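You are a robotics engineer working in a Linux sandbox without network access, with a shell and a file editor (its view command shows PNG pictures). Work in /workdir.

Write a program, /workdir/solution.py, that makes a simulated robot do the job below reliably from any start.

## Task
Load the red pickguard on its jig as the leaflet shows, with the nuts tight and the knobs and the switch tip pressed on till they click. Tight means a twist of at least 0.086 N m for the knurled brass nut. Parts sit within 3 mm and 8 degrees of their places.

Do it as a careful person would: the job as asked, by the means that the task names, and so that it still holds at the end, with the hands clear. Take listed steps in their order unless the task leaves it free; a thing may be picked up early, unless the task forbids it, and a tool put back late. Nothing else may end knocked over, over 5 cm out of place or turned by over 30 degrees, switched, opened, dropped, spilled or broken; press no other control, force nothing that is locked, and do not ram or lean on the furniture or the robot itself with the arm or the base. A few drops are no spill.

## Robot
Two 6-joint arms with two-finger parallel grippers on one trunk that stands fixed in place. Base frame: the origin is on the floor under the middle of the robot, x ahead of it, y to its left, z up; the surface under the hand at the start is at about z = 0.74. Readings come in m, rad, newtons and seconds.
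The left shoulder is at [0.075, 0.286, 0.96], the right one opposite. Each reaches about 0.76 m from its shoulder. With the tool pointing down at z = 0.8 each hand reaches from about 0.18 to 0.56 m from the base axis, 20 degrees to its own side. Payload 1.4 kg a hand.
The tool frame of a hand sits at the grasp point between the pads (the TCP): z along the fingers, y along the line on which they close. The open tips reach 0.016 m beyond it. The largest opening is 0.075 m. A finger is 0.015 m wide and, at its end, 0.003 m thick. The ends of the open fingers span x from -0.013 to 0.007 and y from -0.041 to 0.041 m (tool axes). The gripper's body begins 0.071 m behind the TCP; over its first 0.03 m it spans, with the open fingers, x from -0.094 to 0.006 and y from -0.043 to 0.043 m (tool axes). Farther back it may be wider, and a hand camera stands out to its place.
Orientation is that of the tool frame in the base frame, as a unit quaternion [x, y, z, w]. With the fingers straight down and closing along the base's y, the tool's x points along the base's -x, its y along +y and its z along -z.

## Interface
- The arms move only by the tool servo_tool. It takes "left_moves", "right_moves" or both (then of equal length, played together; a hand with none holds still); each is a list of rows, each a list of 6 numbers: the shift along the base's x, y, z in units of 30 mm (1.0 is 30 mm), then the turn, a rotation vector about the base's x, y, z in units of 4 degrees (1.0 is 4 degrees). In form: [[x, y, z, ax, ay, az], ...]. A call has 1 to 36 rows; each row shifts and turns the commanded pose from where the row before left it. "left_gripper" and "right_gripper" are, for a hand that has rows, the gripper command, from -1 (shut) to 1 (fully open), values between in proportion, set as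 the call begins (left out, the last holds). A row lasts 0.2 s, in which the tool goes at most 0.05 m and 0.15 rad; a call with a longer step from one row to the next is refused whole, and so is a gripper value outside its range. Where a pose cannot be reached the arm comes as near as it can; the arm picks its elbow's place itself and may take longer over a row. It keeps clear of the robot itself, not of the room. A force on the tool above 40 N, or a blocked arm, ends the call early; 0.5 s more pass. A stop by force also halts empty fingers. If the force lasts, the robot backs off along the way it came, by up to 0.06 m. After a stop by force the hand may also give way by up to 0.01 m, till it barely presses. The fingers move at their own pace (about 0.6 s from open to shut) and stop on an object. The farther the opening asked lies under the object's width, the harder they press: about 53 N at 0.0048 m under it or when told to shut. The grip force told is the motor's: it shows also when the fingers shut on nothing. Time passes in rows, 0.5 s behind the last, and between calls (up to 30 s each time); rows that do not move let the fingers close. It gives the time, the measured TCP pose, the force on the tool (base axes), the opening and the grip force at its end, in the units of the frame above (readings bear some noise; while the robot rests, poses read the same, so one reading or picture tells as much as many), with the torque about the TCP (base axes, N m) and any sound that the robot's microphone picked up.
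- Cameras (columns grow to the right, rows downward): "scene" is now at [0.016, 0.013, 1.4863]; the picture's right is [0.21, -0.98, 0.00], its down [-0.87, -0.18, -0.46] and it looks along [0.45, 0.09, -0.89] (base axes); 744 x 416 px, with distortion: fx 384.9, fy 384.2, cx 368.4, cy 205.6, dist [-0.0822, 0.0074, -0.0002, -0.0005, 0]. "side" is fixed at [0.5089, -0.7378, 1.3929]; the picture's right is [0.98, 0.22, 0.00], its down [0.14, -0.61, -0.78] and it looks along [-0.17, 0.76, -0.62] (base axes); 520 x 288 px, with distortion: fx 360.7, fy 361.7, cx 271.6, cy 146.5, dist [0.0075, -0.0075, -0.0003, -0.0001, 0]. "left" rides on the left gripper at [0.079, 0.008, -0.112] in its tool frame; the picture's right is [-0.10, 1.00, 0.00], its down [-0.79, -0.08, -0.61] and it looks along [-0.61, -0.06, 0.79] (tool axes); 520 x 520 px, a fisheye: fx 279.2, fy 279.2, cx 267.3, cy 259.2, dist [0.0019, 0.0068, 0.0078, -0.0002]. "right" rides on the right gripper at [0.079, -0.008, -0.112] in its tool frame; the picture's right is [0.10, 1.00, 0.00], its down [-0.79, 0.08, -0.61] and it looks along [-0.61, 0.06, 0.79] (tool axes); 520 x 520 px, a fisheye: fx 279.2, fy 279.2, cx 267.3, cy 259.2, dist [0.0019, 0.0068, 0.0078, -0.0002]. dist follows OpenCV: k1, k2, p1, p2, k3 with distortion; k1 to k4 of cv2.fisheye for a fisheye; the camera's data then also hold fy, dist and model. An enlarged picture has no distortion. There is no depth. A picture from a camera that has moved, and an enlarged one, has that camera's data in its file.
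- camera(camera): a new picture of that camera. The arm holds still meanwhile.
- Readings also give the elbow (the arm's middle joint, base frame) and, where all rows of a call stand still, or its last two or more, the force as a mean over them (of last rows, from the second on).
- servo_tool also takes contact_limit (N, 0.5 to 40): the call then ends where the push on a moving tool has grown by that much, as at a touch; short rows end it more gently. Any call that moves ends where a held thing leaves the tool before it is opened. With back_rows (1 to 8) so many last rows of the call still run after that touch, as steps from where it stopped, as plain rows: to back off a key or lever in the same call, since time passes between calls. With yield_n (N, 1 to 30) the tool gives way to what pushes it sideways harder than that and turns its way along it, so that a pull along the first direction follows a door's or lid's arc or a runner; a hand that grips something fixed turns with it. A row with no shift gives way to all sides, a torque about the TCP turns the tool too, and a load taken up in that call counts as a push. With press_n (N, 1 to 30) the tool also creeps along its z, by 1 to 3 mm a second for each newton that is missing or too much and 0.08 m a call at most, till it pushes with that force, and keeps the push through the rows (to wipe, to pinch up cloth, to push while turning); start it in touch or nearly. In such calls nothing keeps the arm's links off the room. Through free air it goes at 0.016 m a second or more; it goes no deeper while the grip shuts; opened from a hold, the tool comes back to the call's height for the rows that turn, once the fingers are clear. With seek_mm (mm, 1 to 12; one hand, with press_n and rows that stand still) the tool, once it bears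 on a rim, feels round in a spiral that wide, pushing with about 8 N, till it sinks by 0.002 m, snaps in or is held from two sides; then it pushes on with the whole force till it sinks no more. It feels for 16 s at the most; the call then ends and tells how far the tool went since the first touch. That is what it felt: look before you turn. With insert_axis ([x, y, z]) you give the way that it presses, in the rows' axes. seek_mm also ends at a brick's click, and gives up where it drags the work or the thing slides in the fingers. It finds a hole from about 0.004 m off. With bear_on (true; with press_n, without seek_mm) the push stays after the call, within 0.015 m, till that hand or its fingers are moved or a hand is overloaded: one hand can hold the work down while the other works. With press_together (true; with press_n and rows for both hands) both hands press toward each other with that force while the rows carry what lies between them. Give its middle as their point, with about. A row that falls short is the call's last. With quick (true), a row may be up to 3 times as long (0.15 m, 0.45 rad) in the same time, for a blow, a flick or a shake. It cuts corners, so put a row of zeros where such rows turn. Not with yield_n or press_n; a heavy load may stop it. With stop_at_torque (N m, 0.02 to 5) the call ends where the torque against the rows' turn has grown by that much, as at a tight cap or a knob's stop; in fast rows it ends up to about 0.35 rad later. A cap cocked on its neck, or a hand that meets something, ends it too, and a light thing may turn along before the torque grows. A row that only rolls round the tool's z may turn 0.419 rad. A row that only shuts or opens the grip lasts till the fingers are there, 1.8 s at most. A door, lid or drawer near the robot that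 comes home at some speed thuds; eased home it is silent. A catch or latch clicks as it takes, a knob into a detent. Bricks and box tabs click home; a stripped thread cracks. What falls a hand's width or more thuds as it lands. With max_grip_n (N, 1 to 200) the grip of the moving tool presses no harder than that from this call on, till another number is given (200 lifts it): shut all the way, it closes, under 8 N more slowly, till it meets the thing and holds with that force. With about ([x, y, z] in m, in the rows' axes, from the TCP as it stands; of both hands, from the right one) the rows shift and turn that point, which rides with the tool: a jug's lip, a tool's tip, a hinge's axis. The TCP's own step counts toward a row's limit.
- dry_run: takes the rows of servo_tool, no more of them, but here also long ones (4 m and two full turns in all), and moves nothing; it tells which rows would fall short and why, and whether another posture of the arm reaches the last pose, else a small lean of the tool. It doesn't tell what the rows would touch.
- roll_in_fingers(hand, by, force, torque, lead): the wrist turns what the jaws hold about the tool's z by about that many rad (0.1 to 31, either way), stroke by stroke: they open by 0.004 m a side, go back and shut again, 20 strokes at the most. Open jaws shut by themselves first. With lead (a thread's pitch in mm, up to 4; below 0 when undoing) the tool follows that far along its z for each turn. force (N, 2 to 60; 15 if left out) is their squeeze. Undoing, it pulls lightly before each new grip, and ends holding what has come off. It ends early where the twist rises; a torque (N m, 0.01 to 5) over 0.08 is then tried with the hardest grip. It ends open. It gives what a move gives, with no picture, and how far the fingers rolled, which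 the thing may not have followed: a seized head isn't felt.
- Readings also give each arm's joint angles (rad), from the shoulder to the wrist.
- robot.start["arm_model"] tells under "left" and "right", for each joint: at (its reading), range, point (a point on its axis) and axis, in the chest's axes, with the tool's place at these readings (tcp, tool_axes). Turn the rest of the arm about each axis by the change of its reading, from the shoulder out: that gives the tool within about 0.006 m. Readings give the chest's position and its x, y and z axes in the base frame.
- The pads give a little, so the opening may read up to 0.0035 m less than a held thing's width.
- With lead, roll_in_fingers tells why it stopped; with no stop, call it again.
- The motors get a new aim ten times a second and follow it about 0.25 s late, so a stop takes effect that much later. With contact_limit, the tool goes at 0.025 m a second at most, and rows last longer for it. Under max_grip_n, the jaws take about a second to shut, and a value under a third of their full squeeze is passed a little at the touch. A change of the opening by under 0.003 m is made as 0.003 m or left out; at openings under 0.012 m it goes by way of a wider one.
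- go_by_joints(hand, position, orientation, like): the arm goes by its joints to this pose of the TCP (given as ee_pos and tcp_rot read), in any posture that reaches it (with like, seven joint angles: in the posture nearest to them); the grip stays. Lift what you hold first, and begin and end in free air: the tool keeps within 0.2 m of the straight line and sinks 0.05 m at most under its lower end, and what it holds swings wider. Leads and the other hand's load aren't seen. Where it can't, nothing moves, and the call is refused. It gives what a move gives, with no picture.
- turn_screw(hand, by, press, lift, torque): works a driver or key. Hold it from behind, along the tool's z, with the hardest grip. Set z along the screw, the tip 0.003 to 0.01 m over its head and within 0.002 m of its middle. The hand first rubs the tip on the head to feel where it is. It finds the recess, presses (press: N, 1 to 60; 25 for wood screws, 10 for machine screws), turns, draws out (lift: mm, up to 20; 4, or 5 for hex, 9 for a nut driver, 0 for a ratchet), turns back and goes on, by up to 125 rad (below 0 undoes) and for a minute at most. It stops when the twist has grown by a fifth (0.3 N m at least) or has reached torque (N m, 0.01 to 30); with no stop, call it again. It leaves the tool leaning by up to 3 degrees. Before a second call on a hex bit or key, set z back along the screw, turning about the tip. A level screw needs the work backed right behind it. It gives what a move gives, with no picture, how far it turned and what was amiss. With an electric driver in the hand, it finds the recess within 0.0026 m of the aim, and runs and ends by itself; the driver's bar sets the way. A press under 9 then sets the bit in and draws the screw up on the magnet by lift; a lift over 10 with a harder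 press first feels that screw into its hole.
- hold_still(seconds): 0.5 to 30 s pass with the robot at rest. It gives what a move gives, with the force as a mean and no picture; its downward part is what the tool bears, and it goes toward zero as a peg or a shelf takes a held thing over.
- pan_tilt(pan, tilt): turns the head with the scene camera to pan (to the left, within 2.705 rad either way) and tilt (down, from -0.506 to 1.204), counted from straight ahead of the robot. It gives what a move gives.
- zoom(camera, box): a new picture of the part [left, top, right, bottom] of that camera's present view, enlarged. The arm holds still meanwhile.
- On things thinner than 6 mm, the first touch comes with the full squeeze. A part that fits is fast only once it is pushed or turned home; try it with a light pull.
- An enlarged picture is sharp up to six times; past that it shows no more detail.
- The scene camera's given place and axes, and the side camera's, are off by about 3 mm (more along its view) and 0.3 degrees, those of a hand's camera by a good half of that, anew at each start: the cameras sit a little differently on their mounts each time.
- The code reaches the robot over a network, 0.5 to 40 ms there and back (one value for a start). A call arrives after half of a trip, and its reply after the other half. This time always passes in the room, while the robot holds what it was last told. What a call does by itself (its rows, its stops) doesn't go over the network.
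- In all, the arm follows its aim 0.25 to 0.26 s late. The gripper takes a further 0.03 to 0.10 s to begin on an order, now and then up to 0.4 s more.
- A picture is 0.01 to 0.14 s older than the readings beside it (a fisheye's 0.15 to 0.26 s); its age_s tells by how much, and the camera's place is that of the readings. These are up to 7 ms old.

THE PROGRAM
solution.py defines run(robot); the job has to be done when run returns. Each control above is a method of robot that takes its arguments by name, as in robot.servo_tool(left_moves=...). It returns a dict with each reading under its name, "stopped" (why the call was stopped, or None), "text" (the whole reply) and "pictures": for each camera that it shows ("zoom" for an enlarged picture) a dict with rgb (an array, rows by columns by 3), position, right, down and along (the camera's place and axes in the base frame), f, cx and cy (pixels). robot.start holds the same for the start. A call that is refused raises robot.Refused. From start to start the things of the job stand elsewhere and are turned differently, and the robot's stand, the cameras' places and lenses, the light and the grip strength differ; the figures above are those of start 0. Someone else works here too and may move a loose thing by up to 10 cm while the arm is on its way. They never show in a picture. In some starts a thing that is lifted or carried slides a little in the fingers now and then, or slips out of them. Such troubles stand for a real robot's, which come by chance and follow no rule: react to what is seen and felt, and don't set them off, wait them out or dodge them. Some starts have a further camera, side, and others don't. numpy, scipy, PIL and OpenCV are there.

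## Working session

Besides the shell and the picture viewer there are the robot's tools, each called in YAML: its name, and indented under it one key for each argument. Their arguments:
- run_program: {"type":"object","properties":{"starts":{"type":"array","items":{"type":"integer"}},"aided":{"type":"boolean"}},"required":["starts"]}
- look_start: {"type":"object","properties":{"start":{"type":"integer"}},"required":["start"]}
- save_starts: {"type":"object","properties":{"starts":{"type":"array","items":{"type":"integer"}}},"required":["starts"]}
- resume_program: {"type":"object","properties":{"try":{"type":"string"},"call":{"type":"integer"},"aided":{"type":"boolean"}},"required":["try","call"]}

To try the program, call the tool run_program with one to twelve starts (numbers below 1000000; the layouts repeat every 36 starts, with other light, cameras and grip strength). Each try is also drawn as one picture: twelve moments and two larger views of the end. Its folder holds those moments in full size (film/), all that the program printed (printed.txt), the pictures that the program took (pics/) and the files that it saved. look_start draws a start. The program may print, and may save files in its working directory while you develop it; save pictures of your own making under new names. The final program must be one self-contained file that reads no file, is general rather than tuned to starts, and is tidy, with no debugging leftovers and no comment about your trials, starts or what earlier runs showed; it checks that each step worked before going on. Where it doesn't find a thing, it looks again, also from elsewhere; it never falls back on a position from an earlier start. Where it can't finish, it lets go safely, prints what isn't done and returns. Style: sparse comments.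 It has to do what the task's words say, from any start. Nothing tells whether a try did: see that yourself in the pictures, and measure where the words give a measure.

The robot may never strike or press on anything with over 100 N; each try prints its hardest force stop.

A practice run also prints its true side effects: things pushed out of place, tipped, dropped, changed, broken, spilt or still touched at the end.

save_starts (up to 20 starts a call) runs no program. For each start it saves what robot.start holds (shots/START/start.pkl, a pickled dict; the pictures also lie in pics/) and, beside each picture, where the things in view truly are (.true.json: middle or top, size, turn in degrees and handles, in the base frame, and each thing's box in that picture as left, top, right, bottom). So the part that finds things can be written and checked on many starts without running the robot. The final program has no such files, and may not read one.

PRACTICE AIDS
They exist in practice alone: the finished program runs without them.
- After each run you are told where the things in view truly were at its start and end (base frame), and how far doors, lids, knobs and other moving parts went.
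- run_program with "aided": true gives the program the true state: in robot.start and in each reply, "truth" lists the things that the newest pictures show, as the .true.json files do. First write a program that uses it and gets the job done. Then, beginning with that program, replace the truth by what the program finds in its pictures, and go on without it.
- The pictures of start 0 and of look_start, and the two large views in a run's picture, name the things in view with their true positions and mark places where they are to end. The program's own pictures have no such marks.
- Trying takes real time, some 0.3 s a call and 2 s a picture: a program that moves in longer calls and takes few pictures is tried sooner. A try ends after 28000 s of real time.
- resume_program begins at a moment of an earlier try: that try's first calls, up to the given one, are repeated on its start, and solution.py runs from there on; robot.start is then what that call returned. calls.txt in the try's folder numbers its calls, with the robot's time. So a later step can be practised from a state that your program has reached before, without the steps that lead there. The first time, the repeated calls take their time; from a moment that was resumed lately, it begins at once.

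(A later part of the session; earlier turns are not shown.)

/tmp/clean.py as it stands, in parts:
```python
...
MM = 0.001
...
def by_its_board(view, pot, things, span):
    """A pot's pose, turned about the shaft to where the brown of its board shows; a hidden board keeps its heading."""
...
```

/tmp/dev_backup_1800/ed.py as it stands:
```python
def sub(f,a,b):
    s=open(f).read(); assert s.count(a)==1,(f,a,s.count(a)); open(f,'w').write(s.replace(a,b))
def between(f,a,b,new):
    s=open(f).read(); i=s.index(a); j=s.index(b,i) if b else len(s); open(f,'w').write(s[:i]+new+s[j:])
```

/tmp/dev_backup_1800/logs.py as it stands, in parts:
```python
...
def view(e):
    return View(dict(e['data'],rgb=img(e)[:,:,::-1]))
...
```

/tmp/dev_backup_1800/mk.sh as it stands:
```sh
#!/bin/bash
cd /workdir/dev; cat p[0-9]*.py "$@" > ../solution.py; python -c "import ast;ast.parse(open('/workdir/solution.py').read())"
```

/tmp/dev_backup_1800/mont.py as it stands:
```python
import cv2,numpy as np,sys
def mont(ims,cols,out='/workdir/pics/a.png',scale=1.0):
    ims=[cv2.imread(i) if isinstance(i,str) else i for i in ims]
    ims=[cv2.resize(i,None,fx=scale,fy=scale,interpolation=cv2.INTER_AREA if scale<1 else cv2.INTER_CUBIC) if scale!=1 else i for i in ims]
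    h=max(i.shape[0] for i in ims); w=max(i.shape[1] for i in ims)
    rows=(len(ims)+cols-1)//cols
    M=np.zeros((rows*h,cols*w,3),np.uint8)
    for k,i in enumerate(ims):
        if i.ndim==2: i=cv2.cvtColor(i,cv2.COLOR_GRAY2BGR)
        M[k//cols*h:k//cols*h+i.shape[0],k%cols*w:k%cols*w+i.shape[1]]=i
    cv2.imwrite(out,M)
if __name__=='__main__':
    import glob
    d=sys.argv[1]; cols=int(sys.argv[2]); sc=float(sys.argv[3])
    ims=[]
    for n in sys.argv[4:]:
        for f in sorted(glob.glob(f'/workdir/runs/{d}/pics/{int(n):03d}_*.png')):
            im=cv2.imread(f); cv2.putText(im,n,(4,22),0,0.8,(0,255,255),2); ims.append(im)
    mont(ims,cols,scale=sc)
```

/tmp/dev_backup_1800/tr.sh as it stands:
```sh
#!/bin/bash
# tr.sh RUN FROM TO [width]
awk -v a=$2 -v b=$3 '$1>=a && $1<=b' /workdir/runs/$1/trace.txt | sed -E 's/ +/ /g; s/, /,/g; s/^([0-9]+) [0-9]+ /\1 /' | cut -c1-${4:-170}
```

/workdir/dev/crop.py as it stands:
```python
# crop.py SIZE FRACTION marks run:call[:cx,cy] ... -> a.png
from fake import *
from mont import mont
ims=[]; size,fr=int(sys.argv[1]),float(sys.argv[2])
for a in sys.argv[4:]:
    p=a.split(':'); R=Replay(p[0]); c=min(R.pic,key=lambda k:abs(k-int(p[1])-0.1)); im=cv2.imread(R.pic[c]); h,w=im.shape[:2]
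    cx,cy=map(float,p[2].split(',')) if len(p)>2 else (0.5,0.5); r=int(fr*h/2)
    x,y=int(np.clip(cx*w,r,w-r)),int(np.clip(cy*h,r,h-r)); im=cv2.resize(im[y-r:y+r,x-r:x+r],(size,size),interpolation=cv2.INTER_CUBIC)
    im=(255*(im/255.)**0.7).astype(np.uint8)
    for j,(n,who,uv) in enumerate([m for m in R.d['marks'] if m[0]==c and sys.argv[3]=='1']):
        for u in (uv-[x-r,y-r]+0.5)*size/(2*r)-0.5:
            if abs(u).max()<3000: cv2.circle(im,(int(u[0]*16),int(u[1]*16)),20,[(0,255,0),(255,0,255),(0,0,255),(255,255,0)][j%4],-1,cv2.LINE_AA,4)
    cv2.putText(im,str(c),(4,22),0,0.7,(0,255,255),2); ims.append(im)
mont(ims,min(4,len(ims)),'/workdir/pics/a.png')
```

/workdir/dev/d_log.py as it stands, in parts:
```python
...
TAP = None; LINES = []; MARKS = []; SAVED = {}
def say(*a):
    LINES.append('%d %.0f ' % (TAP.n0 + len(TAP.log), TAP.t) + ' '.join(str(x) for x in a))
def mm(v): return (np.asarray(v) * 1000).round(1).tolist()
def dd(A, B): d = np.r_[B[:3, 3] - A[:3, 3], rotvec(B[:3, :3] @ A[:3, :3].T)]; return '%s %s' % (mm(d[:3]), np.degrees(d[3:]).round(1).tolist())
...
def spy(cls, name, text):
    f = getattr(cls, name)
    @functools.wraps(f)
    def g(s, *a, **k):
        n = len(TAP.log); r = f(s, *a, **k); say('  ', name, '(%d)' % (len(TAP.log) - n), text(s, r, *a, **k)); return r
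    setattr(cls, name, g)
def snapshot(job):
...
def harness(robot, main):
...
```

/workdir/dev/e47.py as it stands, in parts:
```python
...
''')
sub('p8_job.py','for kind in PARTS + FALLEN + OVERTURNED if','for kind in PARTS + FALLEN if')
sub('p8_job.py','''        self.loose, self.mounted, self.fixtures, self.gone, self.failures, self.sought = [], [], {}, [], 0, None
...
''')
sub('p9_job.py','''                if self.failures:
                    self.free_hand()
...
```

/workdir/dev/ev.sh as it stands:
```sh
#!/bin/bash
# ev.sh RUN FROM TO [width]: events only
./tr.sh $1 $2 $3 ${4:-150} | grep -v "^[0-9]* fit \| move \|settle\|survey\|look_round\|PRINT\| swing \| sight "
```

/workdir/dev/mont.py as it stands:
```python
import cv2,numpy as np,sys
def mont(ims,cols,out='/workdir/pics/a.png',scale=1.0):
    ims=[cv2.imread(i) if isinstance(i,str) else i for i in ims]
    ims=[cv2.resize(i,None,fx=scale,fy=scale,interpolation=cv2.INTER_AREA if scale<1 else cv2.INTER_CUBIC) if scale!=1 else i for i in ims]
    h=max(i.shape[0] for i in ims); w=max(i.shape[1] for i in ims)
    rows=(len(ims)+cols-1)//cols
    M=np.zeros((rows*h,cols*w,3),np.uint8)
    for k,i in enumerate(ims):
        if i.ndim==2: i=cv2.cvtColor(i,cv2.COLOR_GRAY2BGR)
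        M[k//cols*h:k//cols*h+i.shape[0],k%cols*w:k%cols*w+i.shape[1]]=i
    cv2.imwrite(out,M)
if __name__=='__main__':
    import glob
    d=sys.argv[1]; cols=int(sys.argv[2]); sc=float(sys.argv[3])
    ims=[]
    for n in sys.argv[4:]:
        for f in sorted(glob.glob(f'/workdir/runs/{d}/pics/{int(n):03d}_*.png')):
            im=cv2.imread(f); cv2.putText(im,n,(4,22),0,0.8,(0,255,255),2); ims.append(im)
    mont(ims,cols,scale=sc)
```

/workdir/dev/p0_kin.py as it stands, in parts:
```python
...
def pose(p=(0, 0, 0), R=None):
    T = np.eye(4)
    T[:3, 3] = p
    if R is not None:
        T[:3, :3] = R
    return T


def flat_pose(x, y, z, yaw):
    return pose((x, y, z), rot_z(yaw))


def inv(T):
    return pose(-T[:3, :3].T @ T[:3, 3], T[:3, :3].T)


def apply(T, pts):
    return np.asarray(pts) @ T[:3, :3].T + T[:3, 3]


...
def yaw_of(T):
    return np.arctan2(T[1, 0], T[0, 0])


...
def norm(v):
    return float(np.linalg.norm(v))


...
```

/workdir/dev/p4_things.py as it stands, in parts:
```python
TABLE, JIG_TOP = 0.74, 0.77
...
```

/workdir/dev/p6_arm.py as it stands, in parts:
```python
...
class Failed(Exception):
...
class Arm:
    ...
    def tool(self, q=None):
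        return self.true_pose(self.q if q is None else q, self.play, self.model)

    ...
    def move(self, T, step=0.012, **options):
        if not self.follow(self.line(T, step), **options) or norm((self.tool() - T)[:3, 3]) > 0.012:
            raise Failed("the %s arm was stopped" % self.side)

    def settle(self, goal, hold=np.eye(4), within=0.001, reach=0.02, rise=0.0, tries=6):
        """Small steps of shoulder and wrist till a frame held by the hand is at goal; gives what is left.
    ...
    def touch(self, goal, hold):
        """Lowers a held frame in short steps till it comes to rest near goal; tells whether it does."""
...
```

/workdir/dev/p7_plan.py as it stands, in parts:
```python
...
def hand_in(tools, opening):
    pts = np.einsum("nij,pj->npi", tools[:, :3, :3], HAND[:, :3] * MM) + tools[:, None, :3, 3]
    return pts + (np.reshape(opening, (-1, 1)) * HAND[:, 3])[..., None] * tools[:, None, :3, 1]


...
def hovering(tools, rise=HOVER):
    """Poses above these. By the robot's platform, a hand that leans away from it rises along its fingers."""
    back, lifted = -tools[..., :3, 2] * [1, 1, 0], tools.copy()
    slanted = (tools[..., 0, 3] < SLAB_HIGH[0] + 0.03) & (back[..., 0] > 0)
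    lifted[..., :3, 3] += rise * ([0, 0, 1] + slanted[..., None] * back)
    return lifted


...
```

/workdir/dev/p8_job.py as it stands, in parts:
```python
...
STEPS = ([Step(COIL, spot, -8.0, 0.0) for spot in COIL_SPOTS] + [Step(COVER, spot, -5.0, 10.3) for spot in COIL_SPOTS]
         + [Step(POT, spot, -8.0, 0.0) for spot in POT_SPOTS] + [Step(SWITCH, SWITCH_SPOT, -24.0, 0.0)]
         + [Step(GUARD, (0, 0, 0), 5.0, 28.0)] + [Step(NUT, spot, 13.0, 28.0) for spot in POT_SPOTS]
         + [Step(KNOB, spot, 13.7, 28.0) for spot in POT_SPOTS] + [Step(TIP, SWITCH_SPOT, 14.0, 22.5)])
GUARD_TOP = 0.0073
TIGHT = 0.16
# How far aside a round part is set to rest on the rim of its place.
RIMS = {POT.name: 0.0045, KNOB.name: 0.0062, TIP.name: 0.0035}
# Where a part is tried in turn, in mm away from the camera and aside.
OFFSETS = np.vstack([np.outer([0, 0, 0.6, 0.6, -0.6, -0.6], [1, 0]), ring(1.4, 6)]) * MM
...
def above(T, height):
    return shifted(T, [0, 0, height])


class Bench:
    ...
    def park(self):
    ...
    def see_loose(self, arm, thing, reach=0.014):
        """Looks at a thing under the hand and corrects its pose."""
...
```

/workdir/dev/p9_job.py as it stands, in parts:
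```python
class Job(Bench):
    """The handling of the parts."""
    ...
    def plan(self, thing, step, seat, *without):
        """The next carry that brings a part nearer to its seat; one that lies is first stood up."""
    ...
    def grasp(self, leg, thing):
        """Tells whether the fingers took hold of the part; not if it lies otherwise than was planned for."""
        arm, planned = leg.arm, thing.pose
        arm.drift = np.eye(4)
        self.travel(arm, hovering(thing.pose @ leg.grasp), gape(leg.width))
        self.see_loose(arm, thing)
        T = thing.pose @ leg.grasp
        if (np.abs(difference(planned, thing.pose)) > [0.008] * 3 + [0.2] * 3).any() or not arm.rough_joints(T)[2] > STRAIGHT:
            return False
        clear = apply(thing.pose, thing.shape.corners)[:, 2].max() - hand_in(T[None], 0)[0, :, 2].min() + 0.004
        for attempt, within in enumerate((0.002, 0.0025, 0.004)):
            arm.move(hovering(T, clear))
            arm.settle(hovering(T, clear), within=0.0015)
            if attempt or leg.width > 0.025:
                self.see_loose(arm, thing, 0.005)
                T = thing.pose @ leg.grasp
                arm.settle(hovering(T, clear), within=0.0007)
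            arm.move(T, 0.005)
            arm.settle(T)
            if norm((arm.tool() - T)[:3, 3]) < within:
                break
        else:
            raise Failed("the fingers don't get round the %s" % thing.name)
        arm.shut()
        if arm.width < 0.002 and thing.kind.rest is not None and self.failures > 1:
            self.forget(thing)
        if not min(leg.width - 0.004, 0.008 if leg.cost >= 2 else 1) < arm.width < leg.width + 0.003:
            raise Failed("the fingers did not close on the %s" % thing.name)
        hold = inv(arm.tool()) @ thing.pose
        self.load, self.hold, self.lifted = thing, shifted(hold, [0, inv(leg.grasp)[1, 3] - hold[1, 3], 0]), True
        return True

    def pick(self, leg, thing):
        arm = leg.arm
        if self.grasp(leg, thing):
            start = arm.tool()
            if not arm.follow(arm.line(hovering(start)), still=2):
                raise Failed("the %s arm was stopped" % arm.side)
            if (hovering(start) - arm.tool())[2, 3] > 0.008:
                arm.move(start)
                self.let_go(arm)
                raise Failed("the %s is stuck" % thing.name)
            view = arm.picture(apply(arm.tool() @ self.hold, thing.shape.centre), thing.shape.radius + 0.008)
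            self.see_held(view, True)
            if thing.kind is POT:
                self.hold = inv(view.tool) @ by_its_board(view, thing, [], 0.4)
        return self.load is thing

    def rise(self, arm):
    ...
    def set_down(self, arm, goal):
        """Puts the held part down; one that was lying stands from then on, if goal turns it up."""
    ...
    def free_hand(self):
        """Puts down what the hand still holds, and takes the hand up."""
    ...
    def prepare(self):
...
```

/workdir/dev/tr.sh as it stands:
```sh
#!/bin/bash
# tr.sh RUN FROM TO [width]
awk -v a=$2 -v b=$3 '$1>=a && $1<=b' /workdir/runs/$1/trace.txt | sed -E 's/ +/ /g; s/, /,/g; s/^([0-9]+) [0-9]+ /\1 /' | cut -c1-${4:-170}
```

```bash
cd /workdir/dev && ./ev.sh 045_start58 1485 1615 150 | grep -v "find_\|at_rest" | head -30; grep " survey" /workdir/runs/045_start58/trace.txt | tail -1 | sed -E 's/ +/ /g' | cut -c1-300; python crop.py 400 1.0 0 045_start58:1510 045_start58:1513 045_start58:1613 045_start58:1500
```

```text
1486 bear True 0.0 [263.9,-29.0,743.3] [0.2,0.4,0.3]
1487 bear True 0.0 [264.0,-16.0,742.7] [-0.3,-1.8,0.4]
1488 bear True 0.0 [264.9,-1.5,742.3] [-0.2,-1.2,-0.3]
1489 bear True 0.0 [265.0,13.7,742.4] [0.1,-1.6,0.3]
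1490 bear True 0.0 [264.7,28.4,742.9] [-0.5,-0.6,1.0]
1491 bear True 0.0 [263.9,43.0,742.3] [0.1,-1.0,-0.3]
1492 bear True 0.0 [263.7,58.3,742.2] [-1.4,-1.9,1.0]
1496 inspect (3) lying switch tip [285.0,84.1,740.0] -167
1496 slide (16) SLID
1496 FAILED Failed('the switch tip is out of reach') 
1507 STEP 18 switch tip
1513 any_way (0) PROPPED switch tip [281.2,91.7,755.8] tilt 170 sup 0.60
1513 inspect (6) switch tip [281.2,91.7,746.8] 0
1513 FAILED Failed('the switch tip is out of reach') 
1524 STEP 18 switch tip
1530 any_way (0) PROPPED switch tip [280.3,87.0,760.7] tilt 88 sup 0.57
1530 inspect (6) switch tip [280.3,87.0,754.6] 0
1530 FAILED Failed('the switch tip is out of reach') 
1541 STEP 18 switch tip
1547 any_way (0) PROPPED switch tip [281.1,90.2,754.2] tilt 6 sup 0.66
1547 inspect (6) switch tip [281.1,90.2,745.4] -0
1547 FAILED Failed('the switch tip is out of reach') 
1558 STEP 18 switch tip
1564 any_way (0) PROPPED switch tip [283.1,80.8,758.8] tilt 93 sup 0.56
1564 inspect (6) switch tip [283.1,80.8,752.6] -0
1564 FAILED Failed('the switch tip is out of reach') 
1575 STEP 18 switch tip
1581 any_way (0) PROPPED switch tip [283.0,86.0,763.4] tilt 92 sup 0.60
1581 inspect (6) switch tip [283.0,86.0,757.4] 0
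1581 FAILED Failed('the switch tip is out of reach') 
1592 2392 survey (10) jig [423.4, -15.5, 770.0] switch (283,86,757|0) stand(438,198,761|-3) leaflet(598,-17,740|-0) bar(254,-251,740|89) MISSING []
```

View /workdir/pics/a.png

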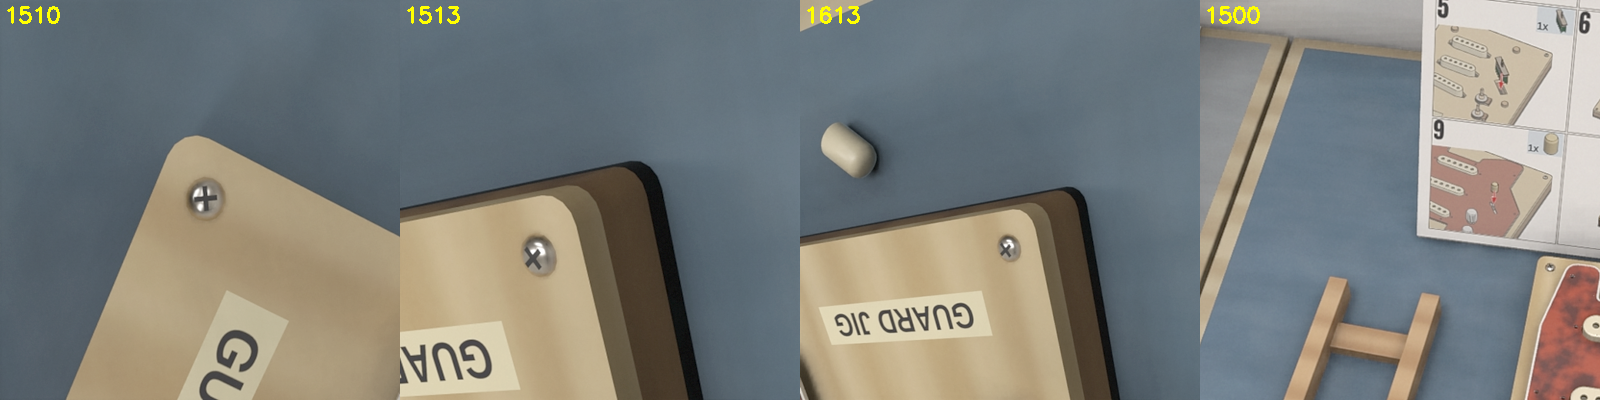

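```bash
cd /workdir/dev && ./ev.sh 045_start59 1619 2290 150 | grep -v "find_\|at_rest\|grip\|see_held\|descend\|feel\|touch\|gauge" | head -60; python crop.py 330 0.7 1 045_start59:1521 045_start59:1528 045_start59:1538 045_start59:1548 045_start59:1551 045_start59:1555 045_start59:1577 045_start59:1580
```

```text
1619 FAILED Failed('the fingers did not close on the knob') 
1630 STEP 16 knob
1636 any_way (0) knob [426.8,-241.3,749.6] tilt 0 sup 0.46
1636 inspect (6) knob [426.8,-241.3,740.2] -1
1636 PICK knob right [426.8,-241.3,740.2] w 19.0 lean -0 final
1929 FAILED Failed('the knob does not go into its place') 
1938 put_aside (8) ASIDE
1945 STEP 16 knob
1951 any_way (0) lying knob [426.5,-311.7,749.1] tilt 0 sup 0.53
1951 inspect (6) lying knob [426.5,-311.7,739.6] -2
1951 PICK lying knob right [426.5,-311.7,739.6] w 19.0 lean -22 final
1983 any_way (0) knob [330.5,198.6,748.5] tilt 0 sup 0.61
1983 inspect (6) knob [330.5,198.7,739.2] 39
1983 carry_over (14) CARRIED
1983 PICK knob left [330.5,198.7,739.2] w 19.0 lean -0 final
2036 ! servo_tool heard: snap
2040 check_seated (1) SEATED knob [-0.6,0.7,-2.7] [-0.0,-0.0,0.0]
2040 STEP 17 knob
2040 PICK knob right [707.8,-334.8,740.0] w 19.0 lean 55 via [433.0,-169.3]
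2068 inspect (3) lying lying knob [433.9,-167.0,740.0] -0
2068 carry_over (10) CARRIED
2068 PICK lying lying knob right [433.9,-167.0,740.0] w 19.0 lean -22 final
2072 FAILED Failed('the knob is not where it was') 
2086 any_way (0) knob [433.8,-167.7,749.1] tilt 0 sup 0.48
2086 inspect (6) knob [433.8,-167.6,739.8] -0
2086 STEP 17 knob
2092 any_way (0) knob [433.9,-168.1,749.2] tilt 0 sup 0.49
2092 inspect (6) knob [433.9,-168.1,739.9] -2
2092 PICK knob right [433.9,-168.1,739.9] w 19.0 lean -0 final
2154 ! servo_tool heard: snap
2158 check_seated (1) SEATED knob [0.9,0.1,0.6] [-0.0,0.0,0.0]
2158 STEP 18 switch tip
2162 inspect (4) lying switch tip [371.8,340.5,740.8] 71
2162 PICK lying switch tip left [371.8,340.5,740.8] w 11.8 lean -22 final
2189 inspect (3) switch tip [334.4,197.7,740.5] 41
2189 carry_over (10) CARRIED
2189 PICK switch tip left [334.4,197.7,740.5] w 11.8 lean 32 final
2210 FAILED Failed('a pose is out of reach') 
2219 put_aside (8) ASIDE
2226 STEP 18 switch tip
2229 inspect (3) switch tip [332.3,205.0,740.4] -136
2229 PICK switch tip left [332.3,205.0,740.4] w 11.8 lean 32 final
2278 ! servo_tool heard: snap
2284 check_seated (1) SEATED switch tip [0.0,0.0,0.3] [0.0,0.0,0.0]
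2286 real 3289 cpu 320
```

View /workdir/pics/a.png

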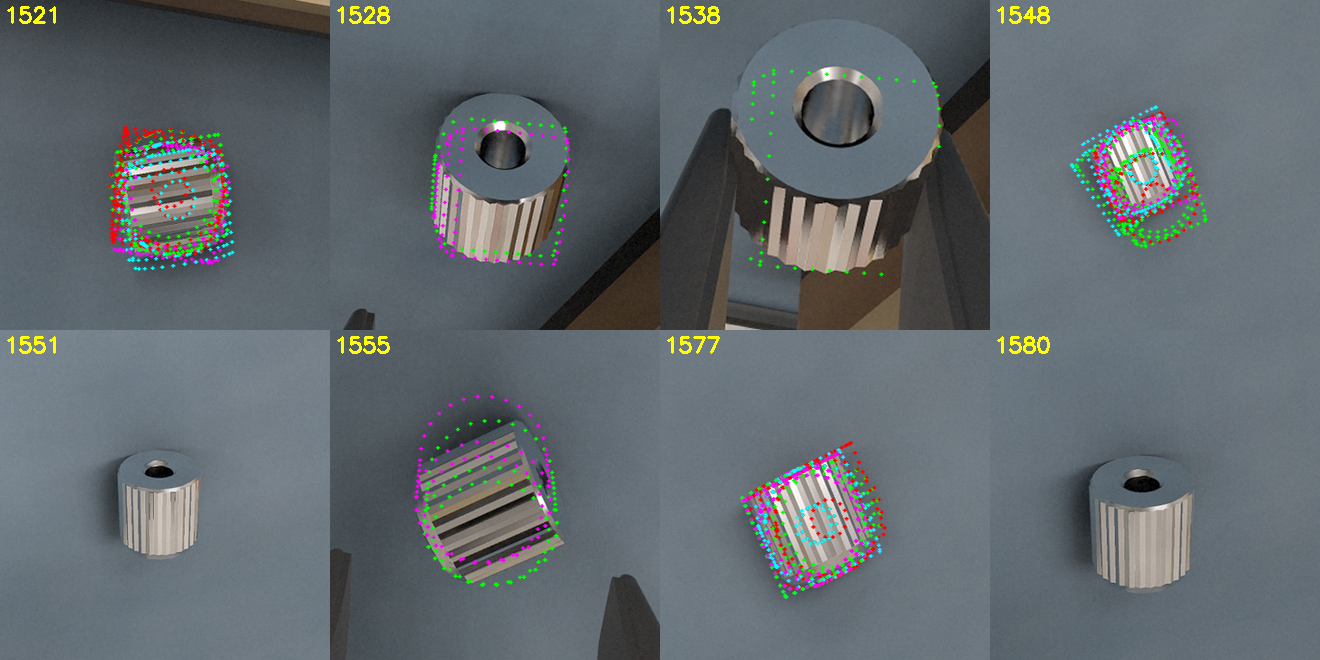

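```bash
cd /workdir/dev && cat e_near.py; python - <<'E'
from ed import *
between('p9_job.py','        clear = apply(thing.pose, thing.shape.corners)[:, 2].max() - hand_in','        else:\n            raise Failed("the fingers don','''        lowest = hand_in(T[None], 0)[0, :, 2].min()
        clear, low = apply(thing.pose, thing.shape.corners)[:, 2].max() - lowest + 0.004, lowest < TABLE + 0.005
        for attempt, within in enumerate((0.002, 0.002, 0.0025, 0.004)):
            arm.move(hovering(T, clear))
            arm.settle(hovering(T, clear), within=0.0015)
            if attempt or leg.width > 0.025:
                self.see_loose(arm, thing, 0.014 if low else 0.005)
                T = thing.pose @ leg.grasp
                arm.settle(hovering(T, clear), within=0.0007)
            arm.move(T, 0.005)
            if low and attempt < 2 and abs(self.feel_bench(arm, T)) > 0.001:
                continue
            low = False
            arm.settle(T)
            if norm((arm.tool() - T)[:3, 3]) < within:
                break
''')
sub('p9_job.py','''    def pick(self, leg, thing):
''','''    def feel_bench(self, arm, T):
        """Lowers the open fingers from pose T onto the bench; gives how much higher they were than was thought."""
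        floor = above(T, TABLE - hand_in(T[None], 0)[0, :, 2].min())
        arm.touch(floor, np.eye(4))
        error = (floor - arm.tool())[2, 3] - GIVE
        arm.drift = above(arm.drift, error)
        return error

    def pick(self, leg, thing):
''')
sub('p9_job.py','''                self.hold = inv(view.tool) @ by_its_board(view, thing, [], 0.4)
''','''                self.hold = inv(view.tool) @ by_its_board(view, thing, [], 0.4)
            arm.drift = np.eye(4)
''')
sub('p8_job.py','''TIGHT = 0.16
''','''TIGHT = 0.16
# How far the arm's readings go on after a light touch.
GIVE = 0.0005
''')
E
cat >> d_spy.py <<'E'
spy(Job,'feel_bench',lambda s,r,arm,T:'BENCH %s F %s at %s'%(mm(r),TAP.log[-1][2].get(arm.side+'_ft_force'),dd(T,arm.tool())))
E
cat > e_low.py <<'E'
def work(s):
    s.prepare()
    for t in [t for t in s.loose if t.name in ('nut','switch tip')]+[t for t in s.loose if t.name=='knob'][:1]:
        step=[x for x in STEPS if x.kind.name==t.name][0]
        seat=s.jig.pose@flat_pose(step.spot[0]*MM,step.spot[1]*MM,step.seat*MM,np.radians(step.spot[2]))
        try:
            snapshot(s); leg=s.plan(t,step,seat)
            if not leg: say('NOLEG',t.name); continue
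            p=t.pose
            if s.pick(leg,t): s.set_down(leg.arm,flat_pose(*p[:2,3],TABLE,yaw_of(p)))
        except Exception as e:
            say('FAILED',repr(e),'' if isinstance(e,Failed) else traceback.format_exc()[-900:]); s.free_hand()
    s.park()
Job.work=work
_run=run
def run(robot): harness(robot,_run)
E
./mk.sh d_log.py d_spy.py e_low.py; grep -n "def shifted" -A3 p0_kin.py p3_fit.py | head
```

```text
def test(robot):
    job=Job(robot); job.prepare()
    for thing in [t for t in sorted(job.loose,key=lambda t:t.pose[0,3]) if t.pose[0,3]<0.21]:
        step=next(step for step in STEPS if step.kind.name==thing.name); job.failures=job.arms[0].wary=job.arms[1].wary=0
        seat=job.jig.pose@flat_pose(step.spot[0]*MM,step.spot[1]*MM,step.seat*MM,np.radians(step.spot[2])); snapshot(job); say('STEP',thing.name)
        for i in range(6):
            try:
                if job.failures: job.free_hand(); job.inspect(thing)
                leg=job.plan(thing,step,seat)
                if leg is None: job.make_way(thing,step,seat)
                elif job.pick(leg,thing):
                    if leg.final: job.put_aside(leg.arm)
                    else: job.carry_over(leg)
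                    print('GOT',thing.name,i); break
            except Failed as e:
                print('Trouble',e); job.failures+=1
                if thing not in job.loose: break
    job.park()
def run(robot): harness(robot,test)
p0_kin.py:61:def shifted(T, d):
p0_kin.py-62-    return pose(T[:3, 3] + np.asarray(d), T[:3, :3])
p0_kin.py-63-
p0_kin.py-64-
```

```bash
cd /workdir/dev && ls && cat mk.sh && cat e_low.py && wc -l p*.py
```

```text
arm.pkl
armfit.py
armfit2.py
ba.pkl
ba_all.pkl
ba_all.py
ba_guard.py
ba_jig.py
ba_part.py
bak
calviews.pkl
crop.py
d_log.py
d_main.py
d_spy.py
d_sw.py
d_truth.py
d_x1.py
d_x10.py
d_x2.py
d_x3.py
d_x4.py
d_x5.py
d_x6.py
d_x7.py
d_x8.py
d_x9.py
det.pkl
e1.py
e2.py
e3.py
e4.py
e40.py
e41.py
e42.py
e43.py
e44.py
e45.py
e46.py
e47.py
e_drop.py
e_guard.py
e_low.py
e_near.py
ed.py
edit40.py
ev.sh
fake.py
fg.py
fing.py
fingerfit.pkl
guardviews.pkl
harvest.py
hv.py
ins.sh
jt.py
kin0.py
last.py
lay
lever.pkl
lf.py
lib.py
lib.sh
logs.py
med.pkl
mk.sh
mont.py
moves.pkl
off.py
old
old038.py
p0_kin.py
p1_cam.py
p2_shape.py
p3_fit.py
p4_things.py
p5_find.py
p5_g_detect.py
p6_arm.py
p7_plan.py
p8_job.py
p9_job.py
p9z_run.py
res.py
sight.pkl
smoke.py
snap.py
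st1.py
st2.py
st3.py
st4.py
st5.py
sv.py
t1.py
t10.py
t11.py
t2.py
t20.py
t21.py
t22.py
t23.py
t24.py
t25.py
t26.py
t27.py
t28.py
t29.py
t3.py
t30.py
t31.py
t32.py
t33.py
t34.py
t35.py
t4.py
t40.py
t41.py
t42.py
t43.py
t44.py
t45.py
t46.py
t47.py
t48.py
t49.py
t5.py
t50.py
t51.py
t52.py
t53.py
t54.py
t55.py
t56.py
t57.py
t58.py
t59.py
t6.py
t60.py
t61.py
t62.py
t63.py
t64.py
t65.py
t66.py
t67.py
t67b.py
t68.py
t69.py
t7.py
t70.py
t71.py
t72.py
t73.py
t74.py
t75.py
t76.py
t77.py
t78.py
t79.py
t8.py
t80.py
t81.py
t82.py
t83.py
t84.py
t85.py
t86.py
t87.py
t88.py
t89.py
t9.py
t90.py
t91.py
t92.py
t_kin.py
tip.sh
tr.sh
x1.py
x2.py
x3.py
x4.py
x5.py
x6.py
x7.py
x8.py
x_base.py
#!/bin/bash
cd /workdir/dev; cat p[0-9]*.py "$@" > ../solution.py
[ $# -gt 0 ] && sed -i 's/^                return thing$/                thing.merit = merit; return thing/' ../solution.py
python -c "import ast;ast.parse(open('/workdir/solution.py').read())"
def work(s):
    s.prepare()
    for t in [t for t in s.loose if t.name in ('nut','switch tip')]+[t for t in s.loose if t.name=='knob'][:1]:
        step=[x for x in STEPS if x.kind.name==t.name][0]
        seat=s.jig.pose@flat_pose(step.spot[0]*MM,step.spot[1]*MM,step.seat*MM,np.radians(step.spot[2]))
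        try:
            snapshot(s); leg=s.plan(t,step,seat)
            if not leg: say('NOLEG',t.name); continue
            p=t.pose
            if s.pick(leg,t): s.set_down(leg.arm,flat_pose(*p[:2,3],TABLE,yaw_of(p)))
        except Exception as e:
            say('FAILED',repr(e),'' if isinstance(e,Failed) else traceback.format_exc()[-900:]); s.free_hand()
    s.park()
Job.work=work
_run=run
def run(robot): harness(robot,_run)
   143 p0_kin.py
    68 p1_cam.py
   141 p2_shape.py
   118 p3_fit.py
   212 p4_things.py
    71 p5_find.py
   177 p5_g_detect.py
   285 p6_arm.py
   306 p7_plan.py
   450 p8_job.py
   539 p9_job.py
    11 p9z_run.py
  2521 total
```

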